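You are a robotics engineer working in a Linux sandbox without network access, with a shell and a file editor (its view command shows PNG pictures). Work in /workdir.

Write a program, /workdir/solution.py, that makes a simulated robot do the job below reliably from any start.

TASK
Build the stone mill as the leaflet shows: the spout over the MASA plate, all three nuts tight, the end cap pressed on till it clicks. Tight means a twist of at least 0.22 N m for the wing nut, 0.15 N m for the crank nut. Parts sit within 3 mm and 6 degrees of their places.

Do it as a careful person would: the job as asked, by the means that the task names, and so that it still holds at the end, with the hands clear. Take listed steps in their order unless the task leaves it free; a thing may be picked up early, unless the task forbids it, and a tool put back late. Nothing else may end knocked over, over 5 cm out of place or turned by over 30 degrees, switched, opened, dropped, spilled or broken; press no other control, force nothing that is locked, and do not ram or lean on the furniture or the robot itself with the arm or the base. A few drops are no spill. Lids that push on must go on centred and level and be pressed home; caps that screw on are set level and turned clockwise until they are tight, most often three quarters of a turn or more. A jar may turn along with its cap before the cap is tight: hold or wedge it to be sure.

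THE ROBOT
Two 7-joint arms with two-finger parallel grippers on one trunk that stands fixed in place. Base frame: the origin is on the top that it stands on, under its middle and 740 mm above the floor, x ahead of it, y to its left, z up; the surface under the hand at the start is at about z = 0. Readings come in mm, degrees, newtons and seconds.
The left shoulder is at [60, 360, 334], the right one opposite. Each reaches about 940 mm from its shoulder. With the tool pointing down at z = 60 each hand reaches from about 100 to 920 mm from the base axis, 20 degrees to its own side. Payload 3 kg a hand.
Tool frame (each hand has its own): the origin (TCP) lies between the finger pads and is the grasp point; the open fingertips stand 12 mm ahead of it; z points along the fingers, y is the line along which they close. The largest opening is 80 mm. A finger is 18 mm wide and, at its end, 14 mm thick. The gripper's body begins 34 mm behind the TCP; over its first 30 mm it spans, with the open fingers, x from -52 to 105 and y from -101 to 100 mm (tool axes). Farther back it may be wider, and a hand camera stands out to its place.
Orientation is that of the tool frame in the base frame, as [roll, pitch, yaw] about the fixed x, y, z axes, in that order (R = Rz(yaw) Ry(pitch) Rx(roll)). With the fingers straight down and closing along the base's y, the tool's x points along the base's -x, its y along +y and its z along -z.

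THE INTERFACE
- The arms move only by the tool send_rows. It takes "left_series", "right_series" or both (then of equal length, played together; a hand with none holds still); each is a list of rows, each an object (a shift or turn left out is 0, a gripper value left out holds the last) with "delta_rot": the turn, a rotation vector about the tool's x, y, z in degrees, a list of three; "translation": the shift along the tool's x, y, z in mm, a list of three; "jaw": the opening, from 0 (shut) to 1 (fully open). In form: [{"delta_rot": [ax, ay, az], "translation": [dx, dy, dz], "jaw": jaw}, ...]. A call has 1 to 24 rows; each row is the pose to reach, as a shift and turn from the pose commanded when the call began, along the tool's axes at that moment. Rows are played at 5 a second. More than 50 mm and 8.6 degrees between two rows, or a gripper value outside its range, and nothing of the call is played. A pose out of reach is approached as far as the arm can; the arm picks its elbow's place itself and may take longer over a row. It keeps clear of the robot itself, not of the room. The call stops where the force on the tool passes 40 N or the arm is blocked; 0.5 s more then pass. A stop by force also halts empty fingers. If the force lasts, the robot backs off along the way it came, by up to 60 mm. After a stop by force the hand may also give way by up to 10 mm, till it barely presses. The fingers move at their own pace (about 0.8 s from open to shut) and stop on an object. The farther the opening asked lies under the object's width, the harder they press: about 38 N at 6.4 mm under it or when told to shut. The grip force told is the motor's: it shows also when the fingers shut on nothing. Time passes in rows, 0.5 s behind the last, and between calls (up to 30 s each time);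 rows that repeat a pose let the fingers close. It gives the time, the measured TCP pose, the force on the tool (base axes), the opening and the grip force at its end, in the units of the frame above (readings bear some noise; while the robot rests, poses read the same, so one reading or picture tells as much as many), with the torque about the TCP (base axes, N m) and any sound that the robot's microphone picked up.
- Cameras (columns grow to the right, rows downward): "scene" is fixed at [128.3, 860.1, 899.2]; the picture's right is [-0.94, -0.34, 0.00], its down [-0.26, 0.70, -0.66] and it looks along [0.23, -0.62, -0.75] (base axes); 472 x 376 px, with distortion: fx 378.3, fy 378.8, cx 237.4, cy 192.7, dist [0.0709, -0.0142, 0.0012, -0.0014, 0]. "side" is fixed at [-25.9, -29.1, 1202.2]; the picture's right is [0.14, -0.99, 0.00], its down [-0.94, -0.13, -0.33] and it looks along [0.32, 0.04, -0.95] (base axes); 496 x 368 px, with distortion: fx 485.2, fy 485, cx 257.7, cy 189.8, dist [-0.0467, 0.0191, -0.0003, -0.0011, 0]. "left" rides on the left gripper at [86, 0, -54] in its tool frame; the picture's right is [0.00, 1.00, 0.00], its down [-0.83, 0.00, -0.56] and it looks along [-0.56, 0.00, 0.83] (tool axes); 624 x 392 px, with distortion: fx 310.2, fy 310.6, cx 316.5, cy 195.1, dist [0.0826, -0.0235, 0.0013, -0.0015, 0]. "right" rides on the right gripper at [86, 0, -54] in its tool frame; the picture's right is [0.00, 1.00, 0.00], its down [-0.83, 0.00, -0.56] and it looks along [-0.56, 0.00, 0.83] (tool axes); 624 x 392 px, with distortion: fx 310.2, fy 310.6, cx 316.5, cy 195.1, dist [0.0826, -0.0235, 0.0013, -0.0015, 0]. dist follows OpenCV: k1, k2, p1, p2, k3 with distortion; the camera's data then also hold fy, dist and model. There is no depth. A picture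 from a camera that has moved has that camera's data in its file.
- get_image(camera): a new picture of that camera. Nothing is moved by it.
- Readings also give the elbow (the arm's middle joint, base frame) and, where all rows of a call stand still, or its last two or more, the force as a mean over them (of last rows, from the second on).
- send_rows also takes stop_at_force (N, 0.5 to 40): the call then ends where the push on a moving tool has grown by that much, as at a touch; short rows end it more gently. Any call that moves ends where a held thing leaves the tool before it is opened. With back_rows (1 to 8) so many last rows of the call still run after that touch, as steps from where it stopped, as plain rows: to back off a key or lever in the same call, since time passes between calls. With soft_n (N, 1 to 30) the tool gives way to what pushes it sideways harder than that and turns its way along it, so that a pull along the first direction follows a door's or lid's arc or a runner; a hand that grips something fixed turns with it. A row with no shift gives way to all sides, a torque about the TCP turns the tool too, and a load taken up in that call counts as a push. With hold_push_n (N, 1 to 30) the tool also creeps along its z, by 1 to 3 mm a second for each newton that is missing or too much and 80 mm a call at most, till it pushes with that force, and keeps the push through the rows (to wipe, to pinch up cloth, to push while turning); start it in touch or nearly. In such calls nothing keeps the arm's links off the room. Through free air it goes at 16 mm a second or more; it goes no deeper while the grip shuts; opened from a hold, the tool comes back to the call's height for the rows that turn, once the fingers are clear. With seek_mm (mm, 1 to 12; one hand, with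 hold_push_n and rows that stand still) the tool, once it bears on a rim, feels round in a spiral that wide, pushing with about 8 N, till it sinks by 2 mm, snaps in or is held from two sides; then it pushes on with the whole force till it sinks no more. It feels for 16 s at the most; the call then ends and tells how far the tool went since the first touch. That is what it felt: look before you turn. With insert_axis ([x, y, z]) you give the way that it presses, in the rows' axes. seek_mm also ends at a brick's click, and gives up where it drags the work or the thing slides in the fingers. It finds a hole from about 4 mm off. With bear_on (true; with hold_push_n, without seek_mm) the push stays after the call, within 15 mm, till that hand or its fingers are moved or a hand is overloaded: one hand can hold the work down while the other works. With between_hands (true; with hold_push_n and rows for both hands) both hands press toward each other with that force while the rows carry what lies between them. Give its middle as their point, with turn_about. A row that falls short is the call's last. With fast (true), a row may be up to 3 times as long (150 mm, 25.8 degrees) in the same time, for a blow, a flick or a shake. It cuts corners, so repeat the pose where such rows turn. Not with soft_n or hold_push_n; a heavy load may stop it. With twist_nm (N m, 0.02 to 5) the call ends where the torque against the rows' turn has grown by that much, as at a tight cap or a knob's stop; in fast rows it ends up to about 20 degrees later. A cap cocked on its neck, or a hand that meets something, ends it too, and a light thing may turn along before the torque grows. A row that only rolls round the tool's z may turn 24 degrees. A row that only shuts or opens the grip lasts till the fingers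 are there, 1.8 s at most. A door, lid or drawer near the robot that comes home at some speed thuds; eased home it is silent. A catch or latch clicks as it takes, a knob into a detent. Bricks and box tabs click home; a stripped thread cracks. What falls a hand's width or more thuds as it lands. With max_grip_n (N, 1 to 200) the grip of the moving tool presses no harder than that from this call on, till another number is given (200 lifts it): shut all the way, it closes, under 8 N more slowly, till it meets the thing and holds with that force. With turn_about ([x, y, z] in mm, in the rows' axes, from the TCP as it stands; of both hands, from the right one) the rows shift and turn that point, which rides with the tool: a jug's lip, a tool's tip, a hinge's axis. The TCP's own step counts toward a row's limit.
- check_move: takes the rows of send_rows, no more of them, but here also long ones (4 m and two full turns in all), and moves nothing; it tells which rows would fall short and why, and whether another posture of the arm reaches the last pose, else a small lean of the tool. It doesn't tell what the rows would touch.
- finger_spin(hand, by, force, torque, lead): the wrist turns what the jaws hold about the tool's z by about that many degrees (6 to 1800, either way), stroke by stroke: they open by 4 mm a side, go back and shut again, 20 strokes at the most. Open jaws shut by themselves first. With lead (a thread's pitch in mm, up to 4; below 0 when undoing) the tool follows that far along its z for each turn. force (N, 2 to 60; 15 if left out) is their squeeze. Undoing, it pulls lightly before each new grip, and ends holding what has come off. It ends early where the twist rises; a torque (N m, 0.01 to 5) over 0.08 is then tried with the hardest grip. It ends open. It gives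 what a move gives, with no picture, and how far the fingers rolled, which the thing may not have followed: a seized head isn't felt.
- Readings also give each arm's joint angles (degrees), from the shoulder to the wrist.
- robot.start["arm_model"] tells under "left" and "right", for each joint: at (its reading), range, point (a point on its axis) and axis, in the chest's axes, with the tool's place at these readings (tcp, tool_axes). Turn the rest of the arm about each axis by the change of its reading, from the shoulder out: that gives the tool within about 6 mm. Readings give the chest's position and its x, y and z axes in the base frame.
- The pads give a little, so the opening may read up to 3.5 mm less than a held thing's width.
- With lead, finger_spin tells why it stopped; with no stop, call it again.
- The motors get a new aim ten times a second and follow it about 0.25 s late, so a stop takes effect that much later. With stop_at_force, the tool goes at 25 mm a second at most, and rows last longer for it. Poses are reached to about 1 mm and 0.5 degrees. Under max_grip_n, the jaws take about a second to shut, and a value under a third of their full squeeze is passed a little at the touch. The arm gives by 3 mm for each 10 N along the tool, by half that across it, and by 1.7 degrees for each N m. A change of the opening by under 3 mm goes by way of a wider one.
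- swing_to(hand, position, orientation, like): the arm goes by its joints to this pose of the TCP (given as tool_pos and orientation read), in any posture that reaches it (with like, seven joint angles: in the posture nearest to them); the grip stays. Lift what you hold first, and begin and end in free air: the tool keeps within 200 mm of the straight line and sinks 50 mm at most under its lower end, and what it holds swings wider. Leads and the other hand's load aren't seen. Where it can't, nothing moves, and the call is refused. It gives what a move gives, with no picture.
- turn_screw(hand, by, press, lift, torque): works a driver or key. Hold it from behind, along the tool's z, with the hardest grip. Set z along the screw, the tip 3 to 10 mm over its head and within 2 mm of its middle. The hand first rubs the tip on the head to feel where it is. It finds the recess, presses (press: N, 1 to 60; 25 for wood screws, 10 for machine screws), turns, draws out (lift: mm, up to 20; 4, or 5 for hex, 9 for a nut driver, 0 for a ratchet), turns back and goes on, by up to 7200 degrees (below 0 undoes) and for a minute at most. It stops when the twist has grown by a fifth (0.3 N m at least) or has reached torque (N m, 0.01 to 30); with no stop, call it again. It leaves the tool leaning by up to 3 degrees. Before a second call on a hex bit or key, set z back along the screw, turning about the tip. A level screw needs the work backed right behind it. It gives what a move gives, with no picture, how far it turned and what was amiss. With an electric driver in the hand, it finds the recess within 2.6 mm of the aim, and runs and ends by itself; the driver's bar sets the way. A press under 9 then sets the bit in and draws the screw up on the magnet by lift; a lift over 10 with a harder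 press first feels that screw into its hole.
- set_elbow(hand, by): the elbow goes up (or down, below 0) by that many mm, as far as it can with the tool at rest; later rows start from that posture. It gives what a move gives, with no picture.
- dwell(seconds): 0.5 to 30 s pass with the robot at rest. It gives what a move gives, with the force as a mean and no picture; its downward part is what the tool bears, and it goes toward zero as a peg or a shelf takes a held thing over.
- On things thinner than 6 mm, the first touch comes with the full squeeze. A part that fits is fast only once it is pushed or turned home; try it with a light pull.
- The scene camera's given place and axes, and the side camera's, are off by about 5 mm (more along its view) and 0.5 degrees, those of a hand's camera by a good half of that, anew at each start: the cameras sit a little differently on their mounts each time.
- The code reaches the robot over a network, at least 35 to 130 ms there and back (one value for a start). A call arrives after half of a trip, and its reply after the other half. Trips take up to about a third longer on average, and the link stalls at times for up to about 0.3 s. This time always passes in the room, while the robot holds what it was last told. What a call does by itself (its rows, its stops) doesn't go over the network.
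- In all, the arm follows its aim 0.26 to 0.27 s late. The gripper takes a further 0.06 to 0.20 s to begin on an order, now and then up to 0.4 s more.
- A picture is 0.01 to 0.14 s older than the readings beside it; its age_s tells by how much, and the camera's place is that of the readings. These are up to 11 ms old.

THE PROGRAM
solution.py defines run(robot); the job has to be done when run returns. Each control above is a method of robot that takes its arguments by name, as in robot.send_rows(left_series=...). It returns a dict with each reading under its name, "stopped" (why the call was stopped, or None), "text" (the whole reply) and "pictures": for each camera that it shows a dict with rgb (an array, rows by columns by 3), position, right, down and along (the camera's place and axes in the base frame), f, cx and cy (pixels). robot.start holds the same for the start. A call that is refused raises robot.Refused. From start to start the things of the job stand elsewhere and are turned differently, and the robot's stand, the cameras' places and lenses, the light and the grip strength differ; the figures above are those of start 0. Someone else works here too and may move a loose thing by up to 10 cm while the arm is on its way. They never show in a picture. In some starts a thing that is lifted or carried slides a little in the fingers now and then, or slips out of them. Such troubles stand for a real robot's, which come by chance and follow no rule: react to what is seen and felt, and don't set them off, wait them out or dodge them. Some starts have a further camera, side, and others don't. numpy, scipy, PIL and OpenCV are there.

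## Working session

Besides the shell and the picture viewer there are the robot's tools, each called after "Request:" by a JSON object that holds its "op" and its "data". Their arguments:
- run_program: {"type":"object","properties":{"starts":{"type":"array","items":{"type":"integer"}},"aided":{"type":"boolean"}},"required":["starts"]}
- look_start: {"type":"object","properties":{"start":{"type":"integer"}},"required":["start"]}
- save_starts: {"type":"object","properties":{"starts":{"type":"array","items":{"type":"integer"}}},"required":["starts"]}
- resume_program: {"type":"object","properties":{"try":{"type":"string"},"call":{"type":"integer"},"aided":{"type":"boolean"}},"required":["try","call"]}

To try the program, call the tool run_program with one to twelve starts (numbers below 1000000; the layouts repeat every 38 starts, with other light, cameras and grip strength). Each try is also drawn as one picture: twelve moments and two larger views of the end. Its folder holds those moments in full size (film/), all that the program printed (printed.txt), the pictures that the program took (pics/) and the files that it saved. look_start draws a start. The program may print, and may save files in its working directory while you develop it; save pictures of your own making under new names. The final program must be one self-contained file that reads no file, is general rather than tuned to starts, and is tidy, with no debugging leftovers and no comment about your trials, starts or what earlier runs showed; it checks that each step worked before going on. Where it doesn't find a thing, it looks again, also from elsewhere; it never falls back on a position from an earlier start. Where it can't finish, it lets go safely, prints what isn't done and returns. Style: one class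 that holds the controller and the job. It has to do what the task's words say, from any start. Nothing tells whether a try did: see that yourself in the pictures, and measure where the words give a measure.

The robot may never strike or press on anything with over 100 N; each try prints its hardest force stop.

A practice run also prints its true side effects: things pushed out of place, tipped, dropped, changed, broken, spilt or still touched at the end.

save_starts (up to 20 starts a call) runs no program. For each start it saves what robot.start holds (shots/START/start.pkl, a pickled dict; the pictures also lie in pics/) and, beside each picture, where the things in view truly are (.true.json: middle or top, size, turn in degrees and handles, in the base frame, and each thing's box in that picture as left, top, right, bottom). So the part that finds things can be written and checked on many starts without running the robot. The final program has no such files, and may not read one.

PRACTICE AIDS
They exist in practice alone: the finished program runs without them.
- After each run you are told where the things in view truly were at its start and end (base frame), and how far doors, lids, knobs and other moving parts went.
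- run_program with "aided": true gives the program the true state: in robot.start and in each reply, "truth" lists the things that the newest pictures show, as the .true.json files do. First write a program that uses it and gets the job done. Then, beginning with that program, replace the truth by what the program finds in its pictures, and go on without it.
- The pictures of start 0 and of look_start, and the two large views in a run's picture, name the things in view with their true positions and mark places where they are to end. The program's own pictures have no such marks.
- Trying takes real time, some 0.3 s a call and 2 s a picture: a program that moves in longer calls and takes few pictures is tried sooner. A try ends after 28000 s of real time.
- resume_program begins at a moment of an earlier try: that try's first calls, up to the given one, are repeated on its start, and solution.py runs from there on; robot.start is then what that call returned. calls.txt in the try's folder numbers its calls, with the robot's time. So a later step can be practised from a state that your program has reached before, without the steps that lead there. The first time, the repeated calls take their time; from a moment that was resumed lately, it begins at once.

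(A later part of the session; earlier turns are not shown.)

```bash
cd /workdir; cat src/m_motion.py
```

```text
# ---------------------------------------------------------------- the controller and the job

Trouble = RuntimeError


class MillBuilder:
    HANDS = ("left", "right")

    def __init__(self, robot):
        self.robot = robot
        self.state = dict(robot.start)
        chest = shift(*self.state["chest position"])
        chest[:3, :3] = Rotation.from_matrix(np.array(self.state["chest axes"]).T).as_matrix()
        self.arms = {hand: make_arm(self.state["arm_model"][hand], chest) for hand in self.HANDS}
        self.stand = [(POLE, np.eye(4))] + [(PEDESTAL, shift(*arm.shoulder[:2])) for arm in self.arms.values()]
        self.guards = [(PEDESTAL_GUARD, pose) for _, pose in self.stand[1:]]
        self.mount = {hand: np.eye(4) for hand in self.HANDS}
        self.bias = {hand: np.eye(4) for hand in self.HANDS}
        self.aim = {hand: self.reading(hand) for hand in self.HANDS}
        self.load = {hand: None for hand in self.HANDS}
        self.sounds, self.shaken = [], False
        self.troubles = (Trouble, ValueError, robot.Refused)
        self.random = np.random.default_rng(0)
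        self.parts = {name: self.new_part(name) for name in ORDER}
        self.fixtures, self.clutter, self.wall, self.base = {}, None, 670.0, None

    # ------------------------------------------------------------ readings and single moves

    def call(self, control, **arguments):
        reply = getattr(self.robot, control)(**arguments)
        self.state.update(reply)
        self.sounds += [line for line in reply["text"].splitlines() if line.startswith("heard")]
        return reply

    def tool(self, hand):
        """The tool's pose, as the hand's camera last bore it out."""
        return self.bias[hand] @ self.reading(hand)

    def reading(self, hand):
        pose = shift(*self.state[hand + "_tool_pos"])
        pose[:3, :3] = Rotation.from_euler("xyz", self.state[hand + "_orientation"], degrees=True).as_matrix()
        return pose

    def joints(self, hand):
        return np.array(self.state[hand + "_joint angles"], float)

    def opening(self, hand):
        return float(self.state[hand + "_opening"])

    def gripping(self, hand):
        return self.opening(hand) > 1 and self.state[hand + "_grip_force"] > 3

    def other(self, hand):
        return self.HANDS[hand == "left"]

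    def look(self, hand):
        view = make_view(self.robot.get_image(camera=hand)["pictures"][hand], self.opening(hand))
        view.hand, view.reading = hand, self.reading(hand)
        view.camera = view.told @ self.mount[hand]
        self.bias[hand] = view.tool @ inv(view.reading)
        return view

    def play(self, hand, steps, opening=None, **options):
        """Plays poses given from the commanded pose; returns why the robot stopped, if it did."""
        rows = [dict(translation=six[:3].tolist(), delta_rot=six[3:].tolist()) for six in map(untwist, steps)]
        if opening is not None:
            for row, jaw in zip(rows, np.broadcast_to(opening, len(rows))):
                row["jaw"] = float(np.clip(jaw / 80, 0, 1))
        stopped = self.call("send_rows", **{hand + "_series": rows}, **options)["stopped"]
        self.expect(hand, None if stopped else self.aim[hand] @ steps[-1])
        return stopped

    def expect(self, hand, aim):
        """Keeps track of the commanded pose, which the arm reaches only to a millimetre or so."""
        held = aim is not None and norm(untwist(inv(aim) @ self.reading(hand))) < 5
        self.aim[hand] = aim if held else self.reading(hand)

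    def follow(self, hand, poses, opening=None, **options):
        """Moves through tool poses, one to a row; returns why the robot stopped, if it did."""
        for first in range(0, len(poses), 24):
            some = np.array(poses[first:first + 24])
            stopped = self.play(hand, inv(self.commanded(hand)) @ some, opening, **options)
            self.check_load(hand)
            if stopped:
                return stopped
            if norm(untwist(inv(self.tool(hand)) @ some[-1])) > 9 + 0.3 * norm(self.state[hand + "_force"]):
                raise Trouble(f"the {hand} arm fell short of its aim")
        return None

    def commanded(self, hand):
        return self.bias[hand] @ self.aim[hand]

    def glide(self, hand, *legs, **options):
        """Moves straight from pose to pose; each leg is a pose and the mm to go in a row."""
        poses = [self.commanded(hand)]
        for goal, pace in legs:
            start, way = poses[-1], untwist(inv(poses[-1]) @ goal)
            count = int(np.ceil(max(norm(way[:3]) / pace, norm(way[3:]) / 6, 1)))
            poses += [start @ twist(way * k / count) for k in range(1, count + 1)]
        return self.follow(hand, poses[1:], **options)

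    def bear_down(self, hand, poses, push, **options):
        """Plays the level part of the poses while the tool sinks or bears down with a steady push."""
        start, poses = self.aim[hand], inv(self.bias[hand]) @ np.array(poses)
        poses[:, 2, 3] = start[2, 3]
        stopped = self.play(hand, inv(start) @ poses, hold_push_n=push, insert_axis=(-start[2, :3]).tolist(), **options)
        self.expect(hand, None if stopped else raised(poses[-1], self.reading(hand)[2, 3] - start[2, 3]))
        self.check_load(hand)
        return stopped

    def check_load(self, hand):
        load = self.load[hand]
        if load:
            load.part.trail = load.part.trail[-1:] + [apply(self.carried(hand), load.part.shape.middle)]
            if self.opening(hand) < max(load.opening - 6, load.opening / 3):
                load.part.pose, self.load[hand] = None, None
                raise Trouble(f"the {load.part.name} slipped out of the fingers")

    def set_jaws(self, hand, opening, **options):
        return self.play(hand, [np.eye(4)], opening, **options)

    # ------------------------------------------------------------ room to move

    def bodies(self, without=()):
        held = [load.part.name for load in self.load.values() if load]
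        parts = [(part.shape, part.pose) for name, part in self.parts.items()
                 if part.pose is not None and name not in without and name not in held]
        return parts + list(self.fixtures.values())

    def gaps(self, middles, radii, bodies, floor=0.0):
        """The least gap between balls and the room, for each of n placings; far to the sides, unseen things may stand."""
        x, y, z = np.moveaxis(middles, -1, 0)
        gap = np.minimum(body_distance(bodies, middles, radii + 40), np.minimum(self.wall - x, z - floor))
        for ahead, aside, height in NEIGHBOURS if self.base is not None else ():
            gap = np.minimum(gap, np.max([self.base[0, 3] + ahead - x, aside - np.abs(y - self.base[1, 3]), z - height], 0))
        if self.clutter:
            cells = np.moveaxis(middles - self.clutter.corner, -1, 0) / self.clutter.cell
            gap = np.minimum(gap, ndimage.map_coordinates(self.clutter.distances, cells, order=1, cval=1e3))
        return np.minimum((gap - radii).min(-1), 40)

    def hand_gaps(self, poses, openings):
        bodies = self.bodies() + self.stand
        return np.minimum(self.gaps(placed_balls(poses, HAND_BALLS), HAND_BALLS[:, 3], bodies + self.guards),
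                          self.gaps(placed_fingers(poses, openings), FINGER_BALLS[:, 3], bodies))

    def robot_balls(self, hand, joints):
        arm = self.arms[hand]
        middles = np.concatenate([link_balls(arm, joints), placed_balls(tool_poses(arm, joints), HAND_HULL)], 1)
        return middles, np.r_[arm.balls[:, 3], HAND_HULL[:, 3]], np.r_[arm.ball_link, [6] * len(HAND_HULL)]

    def arm_gaps(self, hand, joints, partner=True):
        """The least gap between the arm's links and the room, its own trunk and the other arm."""
        middles, radii, links = self.robot_balls(hand, joints)
        moving, far, trunk = (links > 1) & (links < 6), links > 3, links == 1
        gap = self.gaps(middles[:, moving], radii[moving], self.bodies() + self.stand)
        gap = np.minimum(gap, self.gaps(middles[:, trunk], radii[trunk], self.stand[:1]))
        gap = np.minimum(gap, ball_gaps(middles[:, far], radii[far], middles[:, trunk], radii[trunk]) + 4)
        apart = norm(middles[..., :2] - self.arms[self.other(hand)].shoulder[:2], axis=2) - radii
        gap = np.minimum(gap, np.where((links < 6) | (middles[..., 2] > 215), apart - KEEP_OFF, 40).min(1))
        if partner:
            others, other_radii, _ = self.robot_balls(self.other(hand), self.joints(self.other(hand))[None])
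            gap = np.minimum(gap, ball_gaps(middles, radii, others, other_radii) - 10)
        return gap

    def travel_gaps(self, hand, joints):
        poses = tool_poses(self.arms[hand], joints)
        gap = np.minimum(self.arm_gaps(hand, joints), self.hand_gaps(poses, self.opening(hand)))
        load = self.load[hand]
        if load:
            balls = load.part.kind.balls
            middles = placed_balls(poses @ load.pose, balls)
            others, radii, _ = self.robot_balls(self.other(hand), self.joints(self.other(hand))[None])
            gap = np.minimum(gap, self.gaps(middles, balls[:, 3], self.bodies() + self.stand))
            gap = np.minimum(gap, ball_gaps(middles, balls[:, 3], others, radii))
        return gap

    def postures(self, hand, chains, partner=False):
        """The best joints for each chain of poses (n, k, 4, 4) that the arm can follow, and their costs."""
        arm, count = self.arms[hand], len(chains)
        seeds = posture_seeds(arm, chains[:, 0])
        owner = np.repeat(np.arange(count), seeds.shape[1])
        joints, reached = solve_joints(arm, chains[owner, 0], seeds.reshape(-1, 7), comfort=0.5)
        owner, joints = owner[reached], joints[reached]
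        first, cost = joints, np.zeros(len(owner))
        for k in range(chains.shape[1]):
            if not len(owner):
                break
            moved, reached = solve_joints(arm, chains[owner, k], joints, rounds=6 * (k > 0))
            gap = self.arm_gaps(hand, moved, partner)
            cost = np.maximum(cost, posture_cost(arm, moved) + (np.maximum(30 - gap, 0) / 20) ** 2)
            good = reached & (gap > 8) & (joint_room(arm, moved).min(1) > 3) & (np.abs(moved - joints).max(1) < 50)
            owner, joints, first, cost = owner[good], moved[good], first[good], cost[good]
        cost = cost + np.abs(first - self.joints(hand)).sum(1) / 2000 + np.maximum(-arm.side * chains[owner, 0, 1, 3] - 80, 0) / 100
        best, costs = np.zeros((count, 7)), np.full(count, np.inf)
        for k in np.argsort(-cost):
            best[owner[k]], costs[owner[k]] = first[k], cost[k]
        return best, costs

    def passable(self, hand, ends, end_gaps, margin):
        """Whether the straight way between two postures keeps the margin, or near an end at least that end's room."""
        way = np.linspace(*ends, int(np.abs(ends[1] - ends[0]).max() / 2) + 3)[1:-1]
        needed = np.minimum((np.array(end_gaps) - 2 + 0.8 * np.abs(way[:, None] - ends).max(2)).min(1), margin)
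        return all((self.travel_gaps(hand, way[k::4]) > needed[k::4]).all() for k in (2, 0, 1, 3) if k < len(way))

    def retreat(self, hand, joints, margin, height):
        """Postures that lead in small steps from a tight place to where there is room, and up to the height."""
        arm, way, step = self.arms[hand], [joints], np.zeros(7)
        least = gap = self.travel_gaps(hand, joints[None])[0]
        while (gap < margin + 4 or tool_poses(arm, way[-1])[0, 2, 3] < height) and len(way) < 40:
            lift = solve_joints(arm, raised(tool_poses(arm, way[-1]), 14), way[-1][None], 6, 0.1)[0][0] - way[-1]
            steps = np.repeat([lift, step, 0 * step], 20, 0) + self.random.normal(size=(60, 7)) * np.tile(np.arange(20), 3)[:, None] / 7
            steps *= 5 / np.maximum(np.abs(steps).max(1, keepdims=True), 5)
            tries = np.clip(way[-1] + steps, arm.limits[0] + 3, arm.limits[1] - 3)
            gaps = self.travel_gaps(hand, tries)
            heights = np.minimum(tool_poses(arm, tries)[:, 2, 3], height + 300)
            best = np.argmax(np.minimum(gaps, margin + 6) + heights / 8 - 100 * (gaps < min(least, margin + 4) - 1))
            step, gap = tries[best] - way[-1], gaps[best]
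            way.append(tries[best])
        return way

    def connect(self, hand, ends, margin, rounds):
        """The shortest waypoints between two roomy postures in a growing net of further ones, or None."""
        arm, nodes, checked, fresh, lifted = self.arms[hand], list(ends), {}, [], ends
        margin = min(margin, self.travel_gaps(hand, ends).min() - 3)

        def passable(i, j):
            if (i, j) not in checked:
                checked[i, j] = checked[j, i] = self.passable(hand, np.array([nodes[i], nodes[j]]), (40, 40), margin)
            return checked[i, j]

        for height in (70, 150, 240):
            lifted = solve_joints(arm, raised(tool_poses(arm, ends), height), lifted, comfort=0.3)[0]
            fresh += list(lifted)
        bearings = -arm.side * np.degrees(np.arctan2(*(tool_poses(arm, ends)[:, :2, 3] - arm.shoulder[:2]).T[::-1]))
        fresh += [np.r_[bearing, READY, spin] for bearing in (*bearings, 0) for spin in ends[:, 6]]
        for _ in range(rounds):
            fresh = np.clip(fresh, arm.limits[0] + 4, arm.limits[1] - 4)
            nodes += list(fresh[self.travel_gaps(hand, fresh) > margin + 2])
            lengths = norm((np.array(nodes)[:, None] - nodes) * (1, 1, 1, 1, 0.6, 0.6, 0.3), axis=2) ** 1.1 + 15
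            for _ in range(80):
                for pair in (pair for pair, good in checked.items() if not good):
                    lengths[pair] = 0
                way, before = [0], dijkstra(lengths, indices=1, return_predecessors=True)[1]
                while before[way[-1]] >= 0:
                    way.append(before[way[-1]])
                if len(way) == 1:
                    break
                if all(passable(i, j) for i, j in zip(way, way[1:])):
                    return [nodes[k] for k in way]
            pairs = np.array(nodes)[self.random.integers(len(nodes), size=(2, 40))]
            fresh = between_points(*pairs, self.random.uniform(0, 0.5, (40, 1))) + self.random.normal(0, 15, (40, 7))
        return None

    def plan_path(self, hand, goal):
        """Joint waypoints from here to the goal that keep clear of everything, or None."""
        ends = np.array([self.joints(hand), goal])
        if self.passable(hand, ends, self.travel_gaps(hand, ends), 28):
            return [goal]
        for margin, height, rounds in ((28, 0, 1), (28, 280, 2), (20, 380, 3), (14, 330, 5)):
            head, tail = (self.retreat(hand, end, margin, height) for end in ends)
            middle = self.connect(hand, np.array([head[-1], tail[-1]]), margin, rounds)
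            if middle:
                break
        else:
            return None
        nodes = np.array(head[:-1] + middle + tail[-2::-1])
        gaps, way = self.travel_gaps(hand, nodes), [0]
        while way[-1] < len(nodes) - 1:
            pairs = ([way[-1], k] for k in range(len(nodes) - 1, way[-1] + 1, -1))
            way.append(next((pair[1] for pair in pairs if self.passable(hand, nodes[pair], gaps[pair], margin)), way[-1] + 1))
        return list(nodes[way[1:]])

    def swing(self, hand, goal):
        """Goes straight to these joints, in legs so plain that the robot takes that very way; tells if it got there."""
        way = np.linspace(self.joints(hand), goal, int(np.abs(goal - self.joints(hand)).max() / 3) + 2)
        poses = tool_poses(self.arms[hand], way)
        places, at = poses[:, :3, 3], 0
        while at < len(way) - 1:
            end = at + 1
            for k in range(at + 2, len(way)):
                leg = places[at:k + 1]
                if (k - at > (12 if leg[:, 2].min() < 300 else 30) or leg[:, 2].min() < min(leg[0, 2], leg[-1, 2]) - 20
                        or norm(leg - np.linspace(leg[0], leg[-1], len(leg)), axis=1).max() > 90):
                    break
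                end = k
            angles = Rotation.from_matrix(poses[end, :3, :3]).as_euler("xyz", degrees=True)
            try:
                stopped = self.call("swing_to", hand=hand, position=places[end].tolist(), orientation=angles.tolist(),
                                    like=way[end].tolist())["stopped"]
                self.expect(hand, None if stopped else poses[end])
            except self.robot.Refused:
                end = min(end, at + 8)
                fine = tool_poses(self.arms[hand], np.linspace(way[at], way[end], 3 * (end - at) + 1))
                stopped = self.play(hand, inv(fine[0]) @ fine[1:])
            self.check_load(hand)
            if stopped:
                raise Trouble(f"the {hand} arm was stopped on its way: {stopped}")
            if norm(np.subtract(*link_balls(self.arms[hand], np.array([self.joints(hand), way[end]]))), axis=1).max() > 30:
                return False
            at = end
        return True

    def travel(self, hand, goal):
        """Takes the arm to these joints, first sending the other arm away unless it holds something."""
        if not (self.load[self.other(hand)] or self.gripping(self.other(hand))):
            self.park(self.other(hand))
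        pose = tool_poses(self.arms[hand], goal)[0]
        for _ in range(5):
            path = self.plan_path(hand, goal)
            if path is None:
                break
            if all(self.swing(hand, joints) for joints in path) or norm(untwist(inv(self.reading(hand)) @ pose)) < 3:
                return
        raise Trouble(f"there is no free way for the {hand} arm")

    def parked(self, hand):
        return np.abs(self.joints(hand)[:6] - np.r_[-65, READY]).max() < 12

    def park(self, hand):
        """Folds the arm away to its own side."""
        goal = np.r_[-65, READY, np.clip(self.joints(hand)[6], -120, 30)]
        if not self.parked(hand):
            all(self.swing(hand, joints) for joints in self.plan_path(hand, goal) or ())

    def reach(self, hands, choices, costs):
        """Takes the best suited of the hands to the best of several tool poses; returns that hand, if any gets there."""
        choices, ways = np.array(choices), []
        for hand in hands:
            room = self.hand_gaps(choices, self.opening(hand))
            fits = np.flatnonzero(room > 10)
            if len(fits):
                joints, effort = self.postures(hand, choices[fits, None])
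                effort += costs[fits] + (40 - room[fits]) / 20 + np.abs(joints - self.joints(hand)).max(1) / 100
                effort += 0.7 * self.parked(hand) + np.maximum(-self.arms[hand].side * choices[fits, 1, 3], 0) / 150
                ways.append((effort.min(), hand, joints[effort.argmin()]))
        effort, hand, joints = min(ways, key=lambda way: way[0], default=(np.inf, None, None))
        if np.isinf(effort):
            return None
        self.travel(hand, joints)
        return hand
```

```bash
cd /workdir; cat src/q_work.py | head -280
```

```text
    # ------------------------------------------------------------ taking and putting

    def note(self, *what):
        pass

    def held_body(self, view):
        load = self.load[view.hand]
        return [(load.part.shape, view.tool @ load.pose)] if load else []

    def localise(self, view):
        """Corrects the view's and the tool's pose by where the base shows in the view."""
        screens = [body for body in self.bodies() if body[0] is not BASE] + self.held_body(view)
        base, support = fit_pose([view], BASE, self.base, (1.2, 1.2, 1, 0.12, 0.12, 0.12), screens, shift(*view.tool[:3, 3]), 1)
        self.note("drift", untwist(inv(self.base) @ base), support)
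        if support > 0.25:
            view.camera, view.tool = self.base @ inv(base) @ view.camera, self.base @ inv(base) @ view.tool
            self.bias[view.hand] = view.tool @ inv(view.reading)
        return view

    def fit_held(self, view, pose, spread, searches):
        """The held part's pose in the tool's frame that suits the view best, and its support."""
        shape = self.load[view.hand].part.shape
        fitted, support = fit_pose([view], shape, view.tool @ pose, spread, self.bodies(), view.tool, searches)
        return inv(view.tool) @ fitted, support

    def check_hold(self, view):
        """Follows the held part where it has slid or swung in the fingers."""
        load = self.load[view.hand]
        pivot = load.part.kind.pivot
        seen, support = self.fit_held(view, load.seen, SNUG, 1)
        first = support
        for angles, gain in (((0,), 1.15), ((-9, 9, -18, 18, -27, 27, -36, 36), 1.4)):
            if support < (1.0 if len(angles) == 1 else 0.62) * load.support:
                fits = [self.fit_held(view, turn(y=angle) @ load.seen, (3, 0.5, 3, pivot / 3, max(pivot, abs(angle) / 4), pivot / 2.5), 2)
                        for angle in angles]
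                best = max(fits, key=lambda fit: fit[1])
                if best[1] > gain * support + 0.02:
                    seen, support = best
        self.note("slid", untwist(seen @ inv(load.seen)), first, support, load.support)
        load.pose, load.seen = seen @ inv(load.seen) @ load.pose, seen
        if support < 0.3 * load.support:
            raise Trouble(f"the {load.part.name} does not sit in the fingers as it did")
        return view

    def confirm(self, part, views, spread, least=0.1):
        """Fits the part's pose to the views; the last of them has to bear it out."""
        before, part.trail = part.pose, [apply(part.pose, part.shape.middle)]
        self.refit(part, views, spread)
        score = self.score(part, views[-1:])
        self.note("confirm", untwist(inv(before) @ part.pose), score)
        if score < least and part.seated:
            part.pose = before
        elif score < least:
            part.pose = None
            raise Trouble(f"the {part.name} is not where it was")

    def come_down(self, part, move):
        """Brings the open fingers to the part, and looks at it twice on the way."""
        hand, grasp = move.hand, move.grasp
        part.tried = [(hand, part.pose @ grasp.pose), (hand, move.pose @ grasp.pose)]
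        self.set_jaws(hand, grasp.opening)
        self.travel(hand, move.pick_joints)
        rise, views = self.pick_rise(part), [self.look(hand)]
        self.confirm(part, views, ON_TABLE)
        goal = part.pose @ grasp.pose
        self.glide(hand, (raised(goal, rise), 5), (raised(goal, 7), 5), stop_at_force=6)
        self.confirm(part, views + [self.look(hand)], NEAR_TABLE, 0.06)
        self.glide(hand, (part.pose @ grasp.pose, 2), stop_at_force=5)

    def take_hold(self, part, move):
        hand, grasp = move.hand, move.grasp
        self.come_down(part, move)
        self.set_jaws(hand, 0)
        if abs(self.opening(hand) - grasp.width) > 2.5 + grasp.width / 15:
            self.set_jaws(hand, grasp.opening)
            raise Trouble(f"the fingers missed the {part.name}")
        part.pose = shift(*grasp.offset * self.tool(hand)[:3, 1]) @ part.pose

    def rake(self, part):
        move = self.plan_rake(part)
        if np.isinf(move.cost):
            raise Trouble(f"no hand can get behind the {part.name}")
        way = move.pose @ inv(part.pose)
        self.come_down(part, move)
        self.glide(move.hand, (way @ self.commanded(move.hand), 4), stop_at_force=12)
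        part.pose = shift(*-4 * unit(way[:3, 3])) @ way @ part.pose
        self.glide(move.hand, (shift(*-3 * unit(way[:3, 3])) @ self.tool(move.hand), 3))
        self.release(move.hand, move.grasp.opening, self.pick_rise(part))
        self.confirm(part, [self.look(move.hand)], ON_TABLE)

    def pick(self, part, move):
        hand, rise = move.hand, self.pick_rise(part)
        self.take_hold(part, move)
        view = self.look(hand)
        self.refit(part, [view])
        load = Record(part=part, pose=inv(view.tool) @ part.pose, grasp=move.grasp, opening=self.opening(hand))
        self.load[hand], part.on_mill = load, False
        load.seen, load.support = self.fit_held(view, load.pose, SNUG, 0)
        self.note("grasp", untwist(load.pose @ move.grasp.pose), load.support, self.opening(hand))
        self.glide(hand, (raised(self.commanded(hand), rise), 12))
        load.weight = -self.state[hand + "_force"][2]

    def holding(self, hand, pose):
        """The tool pose that puts the held part at this pose."""
        return pose @ inv(self.load[hand].pose)

    def carried(self, hand):
        return self.tool(hand) @ self.load[hand].pose

    def carry(self, move, poses, rise):
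        """Takes the held part to above its place, or to another of the poses if it has slid; returns the place and a view."""
        hand, load = move.hand, self.load[move.hand]
        for _ in range(4):
            self.travel(hand, move.place_joints)
            view = self.check_hold(self.look(hand))
            if norm(untwist(load.pose @ move.grasp.pose)) < 6:
                return move.pose, view
            move = self.plan_carry(hand, poses, rise)
            if np.isinf(move.cost):
                break
        raise Trouble(f"the {load.part.name} has slid too far in the fingers")

    def release(self, hand, opening, rise):
        self.load[hand] = None
        if all(self.set_jaws(hand, opening) for _ in range(3)):
            raise Trouble(f"the {hand} hand could not let go")
        self.glide(hand, (raised(self.tool(hand), 15), 5), (raised(self.tool(hand), rise), 15))

    def put_down(self, part, move):
        hand = move.hand
        pose = self.carry(move, like_poses(move.pose, part.kind), 40)[0]
        self.glide(hand, *[(self.holding(hand, raised(pose, height)), pace) for height, pace in ((7, 5), (-4, 1))], stop_at_force=3)
        part.pose = pose
        part.relays += 1
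        self.release(hand, move.grasp.opening, self.pick_rise(part))
        if part.kind.righted:
            part.pose, part.trail = None, [apply(pose, part.shape.middle)]
        else:
            self.confirm(part, [self.look(hand)], ON_TABLE)

    # ------------------------------------------------------------ seating a part

    def fit_crank(self, views, yaw, spread, held=()):
        """The crank's pose near this yaw that suits the views best, and its support."""
        shape = CRANK_WITH_GRIP if self.parts["grip"].seated else CRANK
        pose = shift(*self.base[:2, 3], CRANK_FOOT) @ turn(z=yaw)
        return fit_pose(views, shape, pose, spread, self.bodies(("crank",) + ON_PIN) + list(held))

    def sight_mate(self, view):
        """Fits the lean and the turn of the spindle, or of the crank once that is on."""
        spindle, crank, held = self.parts["spindle"], self.parts["crank"], self.held_body(view)
        if crank.seated:
            droop = 0.2 if self.parts["crank nut"].done else 2.5
            pose, support = self.fit_crank([view], yaw_of(crank.pose), (0.5, 0.5, 0.3, droop, droop, 3), held)
            self.note("mate", untwist(inv(self.base) @ pose), support)
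            if support > 0.15:
                self.place_crank(pose)
        elif spindle.seated:
            lean = 0.05 if self.parts["bush"].seated else 0.5
            upright = shift(*self.base[:2, 3], SPINDLE_FOOT) @ turn(z=yaw_of(spindle.pose))
            spindle.pose, support = fit_pose([view], SPINDLE, upright, (0.3, 0.3, 0.1, lean, lean, 6), self.bodies(["spindle"]) + held)
            self.note("mate", untwist(inv(self.base) @ spindle.pose), support)

    def place_crank(self, pose):
        moved = pose @ inv(self.parts["crank"].pose)
        for part in (self.parts[name] for name in ("crank", "grip", "end cap")):
            if part.seated:
                part.pose = moved @ part.pose

    def find_crank(self):
        """Looks from above how far the crank has turned, and from lower down as well if that leaves a doubt."""
        hub, before, views = raised(self.base, CRANK_FOOT), yaw_of(self.parts["crank"].pose), []
        droop = 0.3 if self.parts["crank nut"].done else 2
        for height, elevations in ((250, (86, 74, 62)), (210, (58, 46)), (300, (70, 82))):
            self.fixtures["unseen"] = (solid(lathe([(0, 95), (90, 95)])), hub)
            try:
                more = self.look_from_above(self.HANDS, hub[:3, 3], height, elevations)
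            finally:
                del self.fixtures["unseen"]
            views += [self.localise(view) for view in more]
            fits = [self.fit_crank(views, before + angle, (0.3, 0.3, 0.5, droop, droop, 4)) for angle in range(-176, 180, 8)]
            pose, support = max(fits, key=lambda fit: fit[1] * (1.3 if abs(wrap(yaw_of(fit[0]) - before)) < 15 else 1))
            self.note("crank", untwist(inv(self.base) @ pose), before, yaw_of(pose), support, np.array([fit[1] for fit in fits]))
            if support > 0.3:
                break
        if support < 0.15:
            raise Trouble("the crank is not to be seen on the spindle")
        self.place_crank(pose)

    def feel_in(self, hand, seat, way):
        """Lets the held part sink along its way. Where it comes to stand on a rim, it is rubbed round or set on anew.

        Rubbing would drag the crank along, so on its pin the part is always lifted and aimed again.
        """
        load = self.load[hand]
        sort, near, on_pin = load.part.kind, min(5, (way[-1, 2] - seat[2, 3]) / 2.2), load.part.sort in ON_PIN
        loose = self.parts["spindle"].seated and not self.parts["bush"].seated and sort is not KINDS["bridge"]

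        def tool_at(height, offset):
            x, y = (np.interp(height, way[:, 2], way[:, k]) + offset[k] for k in (0, 1))
            return self.holding(hand, shift(x, y, height) @ turn(z=offset[2]) @ shift(*-seat[:3, 3]) @ seat)

        middle, stalls, height = np.zeros(3), 0, self.carried(hand)[2, 3]
        for _ in range(60):
            rows = int(np.clip((height - seat[2, 3]) / (0.4 * sort.push) + (1 if sort.short else 3), 3, 12 if sort.push < 4 else 20))
            offsets = np.zeros((rows, 3))
            if stalls and (on_pin or (stalls % 3 != 0 if loose else stalls % 4 == 0)):
                offsets = np.tile(self.random.normal(size=3) * (1, 1, sort.slack) * min(0.4 + 0.12 * stalls, 2), (7, 1))
                self.glide(hand, (raised(self.commanded(hand), 3.5), 4), (tool_at(height + 3, middle + offsets[0]), 4))
            elif stalls:
                offsets = spiral(min(0.8 + 0.7 * stalls, 3.5), sort.slack * min(stalls / 2, 2), self.random.uniform(0, 7))
            poses = [tool_at(height, middle + offset) for offset in offsets]
            if norm(untwist(inv(self.commanded(hand)) @ poses[0])[3:]) > 7:
                self.glide(hand, (poses[0], 4))
            self.bear_down(hand, poses, sort.push)
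            force = np.array(self.state[hand + "_force"]) + (0, 0, load.weight)
            sunk, height = height - self.carried(hand)[2, 3], self.carried(hand)[2, 3]
            self.note("felt", stalls, height - seat[2, 3], middle + offsets[-1], force)
            stalled = sunk < 0.25 * sort.push * len(offsets) and (sunk < 1.8 or force[2] > sort.push / 2)
            if height < seat[2, 3] - 4:
                raise Trouble(f"the {load.part.name} went past its seat")
            if height - seat[2, 3] < (near if stalled else 2.5 if sort.short else -np.inf):
                return
            if sunk > 1.8:
                middle, stalls = middle + offsets[-1], 0
            stalls += stalled
            if norm(force[:2]) > 2.5:
                middle[:2] += force[:2] / 6 + 0.4 * unit(force[:2])
            if stalled and on_pin:
                self.glide(hand, (tool_at(way[-1, 2] + 14, middle), 5))
                self.sight_mate(self.localise(self.check_hold(self.look(hand))))
                way, middle = self.step_for(load.part).way, np.zeros(3)
                height = way[-1, 2]
            elif stalled and stalls % 3 == 0:
                self.check_hold(self.localise(self.look(hand)))
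                height = self.carried(hand)[2, 3]
            if stalls > 14:
                break
        raise Trouble(f"the {load.part.name} would not go down")

    def seat(self, part, move):
        """Takes the held part to its seat; returns the pose that it is to have there."""
        hand, step = move.hand, self.step_for(part)
        seat, view = self.carry(move, [move.pose] if part.sort == "crank" else step.poses, step.rise)
        for height, options in ((10, {}), (3, dict(stop_at_force=8))):
            self.sight_mate(self.localise(view or self.check_hold(self.look(hand))))
            step, view = self.step_for(part), None
            seat = min(step.poses, key=lambda pose: norm(untwist(inv(seat) @ pose)))
            self.glide(hand, (self.holding(hand, shift(*step.way[-1] + (0, 0, height) - seat[:3, 3]) @ seat), 10), **options)
        if step.free:
            self.glide(hand, (raised(self.commanded(hand), -step.free), 5), stop_at_force=5)
        self.feel_in(hand, seat, step.way)
        self.note("seated at", untwist(inv(self.base) @ self.carried(hand)))
        return seat @ shift(z=-step.short)

    def check_seat(self, part, hand):
        """Looks whether the part lies where it belongs, in doubt from the side as well."""
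        view = self.localise(self.look(hand))
        if part.sort in ON_PIN:
            self.sight_mate(view)
        seat, part.trail = part.pose, [apply(part.pose, part.shape.middle)]
        part.pose, support = fit_pose([view], part.shape, seat, (1.2, 1.2, 1.2, 1, 1, 3), self.bodies([part.name]))
        miss = untwist(inv(seat) @ part.pose)
        self.note("lies at", untwist(inv(self.base) @ part.pose), miss, support)
        if support < 0.4 or norm(miss[:3]) > 3 or norm(miss[3:5]) > 4:
            self.look_at_seat(part, [seat], 1.5, 0.15)
        if not part.seated:
            raise Trouble(f"the {part.name} is not in its seat")

    # ------------------------------------------------------------ nuts and the cap

    def free_turn(self, hand, part):
        """How far the tool can roll back and ahead; over the crank nut its body has to stay clear of the pin."""
        arm, span, off = self.arms[hand], 180, 0
        if part.sort == "crank nut":
            span, off = NUT_STROKE, wrap(yaw_of(self.tool(hand)) - yaw_of(self.parts["crank"].pose), 180)
        low, high = np.sort((arm.limits[:, 6] - self.joints(hand)[6]) * np.sign(arm.axes[6] @ arm.tool[:3, 2]))
        return max(min(-low - 10, span - off), 0), min(high - 10, span + off)
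```

```bash
cd /workdir; cat src/q_work.py | tail -n +281
```

```text
    def roll(self, hand, part, angle, pace, torque):
        """Turns the gripped nut clockwise while bearing down on it; tells if its twist reached the torque."""
        count, before = int(np.ceil(angle / pace)), self.tool(hand)
        poses = [self.commanded(hand) @ turn(z=angle * k / count) for k in range(1, count + 1)]
        stopped = self.bear_down(hand, poses, 3, twist_nm=torque)
        rolled = wrap(yaw_of(before) - yaw_of(self.tool(hand)) - 150) + 150
        sunk = min(NUT_LEAD[part.sort] * rolled / 360, part.pose[2, 3] - NUT_HOME[part.sort])
        part.pose = shift(*np.array(self.state[hand + "_force"][:2]) / 20, -sunk) @ part.pose @ turn(z=-rolled)
        self.note("stroke", angle, rolled, torque, part.pose[:3, 3] - self.base[:3, 3], self.state[hand + "_moment"], self.state[hand + "_force"], self.opening(hand), stopped and stopped[:50])
        return "torque" in (stopped or "") or self.state[hand + "_moment"][2] > 0.75 * torque

    def regrip(self, hand, part, grasp, back):
        """Lets go of the nut, rolls back and grips it again."""
        over_nut = shift(*part.pose[:3, 3] + grasp.pose[:3, 3]) @ turn(z=yaw_of(self.commanded(hand) @ DOWN)) @ DOWN
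        centred, count = inv(self.commanded(hand)) @ over_nut, int(np.ceil(back / 23.5))
        steps = [np.eye(4), centred] + [centred @ turn(z=-back * k / count) for k in range(1, count + 1)]
        self.play(hand, steps + steps[-1:], [part_span(part.shape) + 12] * len(steps) + [0])
        if abs(self.opening(hand) - grasp.width) > 4:
            raise Trouble(f"the fingers lost their grip on the {part.name}")

    def screw_down(self, part, move, strokes):
        """Runs the gripped nut down in quick strokes until it is snug, then turns it slowly; tells if it got tight."""
        hand, snug = move.hand, False
        for _ in range(strokes):
            ahead = self.free_turn(hand, part)[1]
            if ahead > 45 and snug:
                if self.roll(hand, part, min(ahead, 66), 3, 0.4 if part.sort == "wing nut" else 0.32):
                    return True
                snug = False
            elif ahead > 25 and not snug:
                snug = self.roll(hand, part, ahead, 22.5, 0.15)
            back = self.free_turn(hand, part)[0]
            self.regrip(hand, part, move.grasp, back - back % 180 if part.kind.period else back)
        return False

    def tighten(self, part, move):
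        tight = self.screw_down(part, move, 40)
        self.release(move.hand, part_span(part.shape) + 12, 40)
        if not tight:
            raise Trouble(f"the {part.name} would not get tight")

    def tighten_wing_nut(self, part):
        """Takes hold of a wing nut that is already on its thread, and tightens it."""
        spots = self.stations(part, [part.pose], [grasp for grasp in part.kind.grasps if grasp.exact], self.pick_rise(part))
        move = self.best_transfer(spots, spots, self.transfer_costs(spots, spots), True)
        if np.isinf(move.cost):
            raise Trouble(f"no hand can get at the {part.name} to tighten it")
        self.take_hold(part, move)
        self.tighten(part, move)
        self.check_nut(part, move.hand)

    def tighten_crank_nut(self, part):
        """One hand tightens the nut while the other forks the crank's pin, so that the spindle can't turn along."""
        crank = self.parts["crank"].pose
        move = self.plan_pair(crank)
        self.note("pair", vars(move))
        if np.isinf(move.cost):
            raise Trouble("no hand can hold the crank while the other turns its nut")
        helper, fork = move.helper, move.fork
        part.pose = raised(move.pose, part.pose[2, 3] - move.pose[2, 3])
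        self.take_hold(part, move)
        self.set_jaws(helper, fork.opening)
        self.travel(helper, move.fork_joints)
        try:
            self.glide(helper, (crank @ fork.pose @ shift(z=-70), 10), (crank @ fork.pose, 5), stop_at_force=5)
            self.set_jaws(helper, 0)
            if abs(self.opening(helper) - fork.width) > 3:
                raise Trouble("the fingers missed the crank's pin")
            self.set_jaws(helper, fork.width + 4)
            self.tighten(part, move)
        finally:
            self.set_jaws(helper, fork.opening)
            self.glide(helper, (crank @ fork.pose @ shift(z=-70), 10))
        self.check_nut(part, move.hand)

    def check_nut(self, part, hand):
        """Looks whether the nut has gone all the way down."""
        view, home = self.localise(self.look(hand)), NUT_HOME[part.sort]
        fits = [fit_pose([view], part.shape, raised(part.pose, home + height - part.pose[2, 3]), (1, 1, 1.5, 0.1, 0.1, 15),
                         self.bodies([part.name])) for height in (0, 3.5, 7)]
        reckoned = part.pose[2, 3]
        part.pose = max(fits, key=lambda fit: fit[1] * (1.5 if abs(fit[0][2, 3] - reckoned) < 2 else 1))[0]
        self.note("nut lies at", untwist(inv(self.base) @ part.pose), [fit[1] for fit in fits])
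        if part.pose[2, 3] > home + 3:
            raise Trouble(f"the {part.name} has stuck on its thread")

    def clicked(self):
        return any("snap" in sound or "click" in sound for sound in self.sounds)

    def press_home(self, hand):
        for force in (12, 22, 32):
            if not self.clicked():
                self.glide(hand, (raised(self.tool(hand), -4 - force / 3), 1), stop_at_force=force)
        self.note("sounds", self.sounds)
        if not self.clicked():
            raise Trouble("the end cap did not click")

    # ------------------------------------------------------------ the job

    def fit_part(self, part):
        """Takes the part one stage further; tells if it is fitted."""
        if part.kind.righted:
            move = self.plan_transfer(part, self.righting_stations(part))
            self.note("righting", part.name, move.hand, move.final, move.cost, untwist(part.pose @ move.grasp.pose @ DOWN), untwist(move.pose @ move.grasp.pose @ DOWN))
            self.pick(part, move)
            self.put_down(part, move)
            return False
        if part.seated and part.sort not in NUT_HOME:
            return True
        if self.parts["crank"].seated and (part.sort != "crank nut" or part.seated):
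            self.find_crank()
        if part.seated:
            (self.tighten_wing_nut if part.sort == "wing nut" else self.tighten_crank_nut)(part)
            return True
        if part.sort == "bridge" and not part.on_mill and self.hold_cost(part) > 12:
            self.rake(part)
            return False
        step = self.step_for(part)
        move = self.plan_transfer(part, self.seat_stations(part, step))
        hand = move.hand
        self.note("plan", part.name, move.hand, move.final, move.cost, untwist(move.grasp.pose @ DOWN))
        self.pick(part, move)
        if not move.final:
            self.put_down(part, move)
            return False
        self.sounds = []
        part.pose = self.seat(part, move)
        if part.sort == "end cap":
            self.press_home(hand)
            part.pose = raised(part.pose, -1)
        if part.sort == "crank":
            part.pose = part.pose @ turn(y=-DROOP)
        if part.sort in NUT_HOME:
            part.pose, part.seated, self.load[hand] = self.carried(hand), True, None
        if part.sort == "wing nut":
            self.tighten(part, move)
            self.check_nut(part, hand)
            return True
        if part.sort == "crank nut":
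            self.screw_down(part, move, 4)
            self.release(hand, move.grasp.opening, 40)
            return False
        part.seated = True
        self.release(hand, move.grasp.opening, step.rise)
        self.check_seat(part, hand)
        return True

    def withdraw(self, hand):
        """Lifts the hand straight up, clear of the mill if it is over it."""
        tool, load = self.tool(hand), self.load[hand]
        middle = self.carried(hand) if load else tool
        height = 225 if norm(middle[:2, 3] - self.base[:2, 3]) < 150 else 70
        if not load and (self.gripping(hand) or self.opening(hand) < 12):
            self.set_jaws(hand, self.opening(hand) + 30)
        if middle[2, 3] < height:
            self.glide(hand, (raised(tool, height - middle[2, 3]), 5), stop_at_force=20)

    def set_aside(self, hand):
        part = self.load[hand].part
        for poses in self.free_poses(part):
            move = self.plan_carry(hand, np.concatenate([like_poses(pose, part.kind) for pose in poses]), 40)
            if move.cost < 10:
                return self.put_down(part, move)
        raise Trouble(f"there is no place to put the {part.name} down")

    def free_hand(self, hand):
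        self.withdraw(hand)
        if self.load[hand]:
            self.set_aside(hand)

    def persist(self, part, work):
        """Repeats a piece of work until it tells that it is done, and picks up the thread after any trouble."""
        troubles = []
        for _ in range(16):
            try:
                for hand in self.HANDS if self.shaken else ():
                    self.free_hand(hand)
                self.shaken = False
                if part.pose is None:
                    self.search(part)
                if work(part):
                    return
            except self.troubles as error:
                self.note("TROUBLE", error)
                troubles, self.shaken = troubles + [str(error)], True
                part.shunned, part.tried = part.shunned + part.tried, []
                if troubles.count(str(error)) > (1 if "nowhere" in str(error) else 3):
                    break
        raise Trouble(troubles[-1] if troubles else f"the {part.name} could not be brought to its seat")

    def hold_cost(self, part):
        return self.least_cost(self.holds(part))

    def make_room(self):
        """Moves aside those parts which the growing mill would put out of reach."""
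        places, later = [part.pose for part in self.parts.values()], []
        for part in self.parts.values():
            step = self.step_for(part)
            near = part.pose is not None and norm((apply(part.pose, part.shape.middle) - self.base[:3, 3])[:2]) < 300
            ends = self.seat_stations(part, step) if near and part.sort != "trough" else None
            if ends and ends.grasps:
                cost = self.plan_direct(part, ends).cost - ends.costs.min() if part.sort == "spindle" else self.hold_cost(part)
                later.append((part, ends, cost))
            part.pose, part.seated = raised(step.poses[0], -step.short), True
        for part, place in zip(self.parts.values(), places):
            part.pose, part.seated = place, False
        for part, ends, cost in later:
            self.note("room", part.name, cost, self.hold_cost(part))
            if cost > max(self.hold_cost(part) + 2, 5):
                with suppress(Trouble):
                    self.persist(part, lambda _: self.move_aside(part, ends))

    def move_aside(self, part, ends):
        move = self.plan_relay(part, ends)
        if np.isfinite(move.cost):
            self.pick(part, move)
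            self.put_down(part, move)
        return True

    def build(self):
        """Fits the parts in the leaflet's order; it stops at a part that can't be brought to its seat."""
        self.survey()
        self.make_room()
        for part in self.parts.values():
            try:
                self.persist(part, self.fit_part)
                part.done = True
            except Trouble as trouble:
                if not part.seated:
                    raise
                print(f"Going on, although {trouble}.")

    def run(self):
        try:
            self.build()
        except self.troubles as trouble:
            print(f"Giving up: {trouble}.")
        finally:
            for step, hand in product((self.free_hand, self.park), self.HANDS):
                with suppress(*self.troubles):
                    step(hand)
        undone = [name for name, part in self.parts.items() if not part.done]
        print("Not done: " + ", ".join(undone) if undone else "The mill is built.")


def run(robot):
    MillBuilder(robot).run()
```

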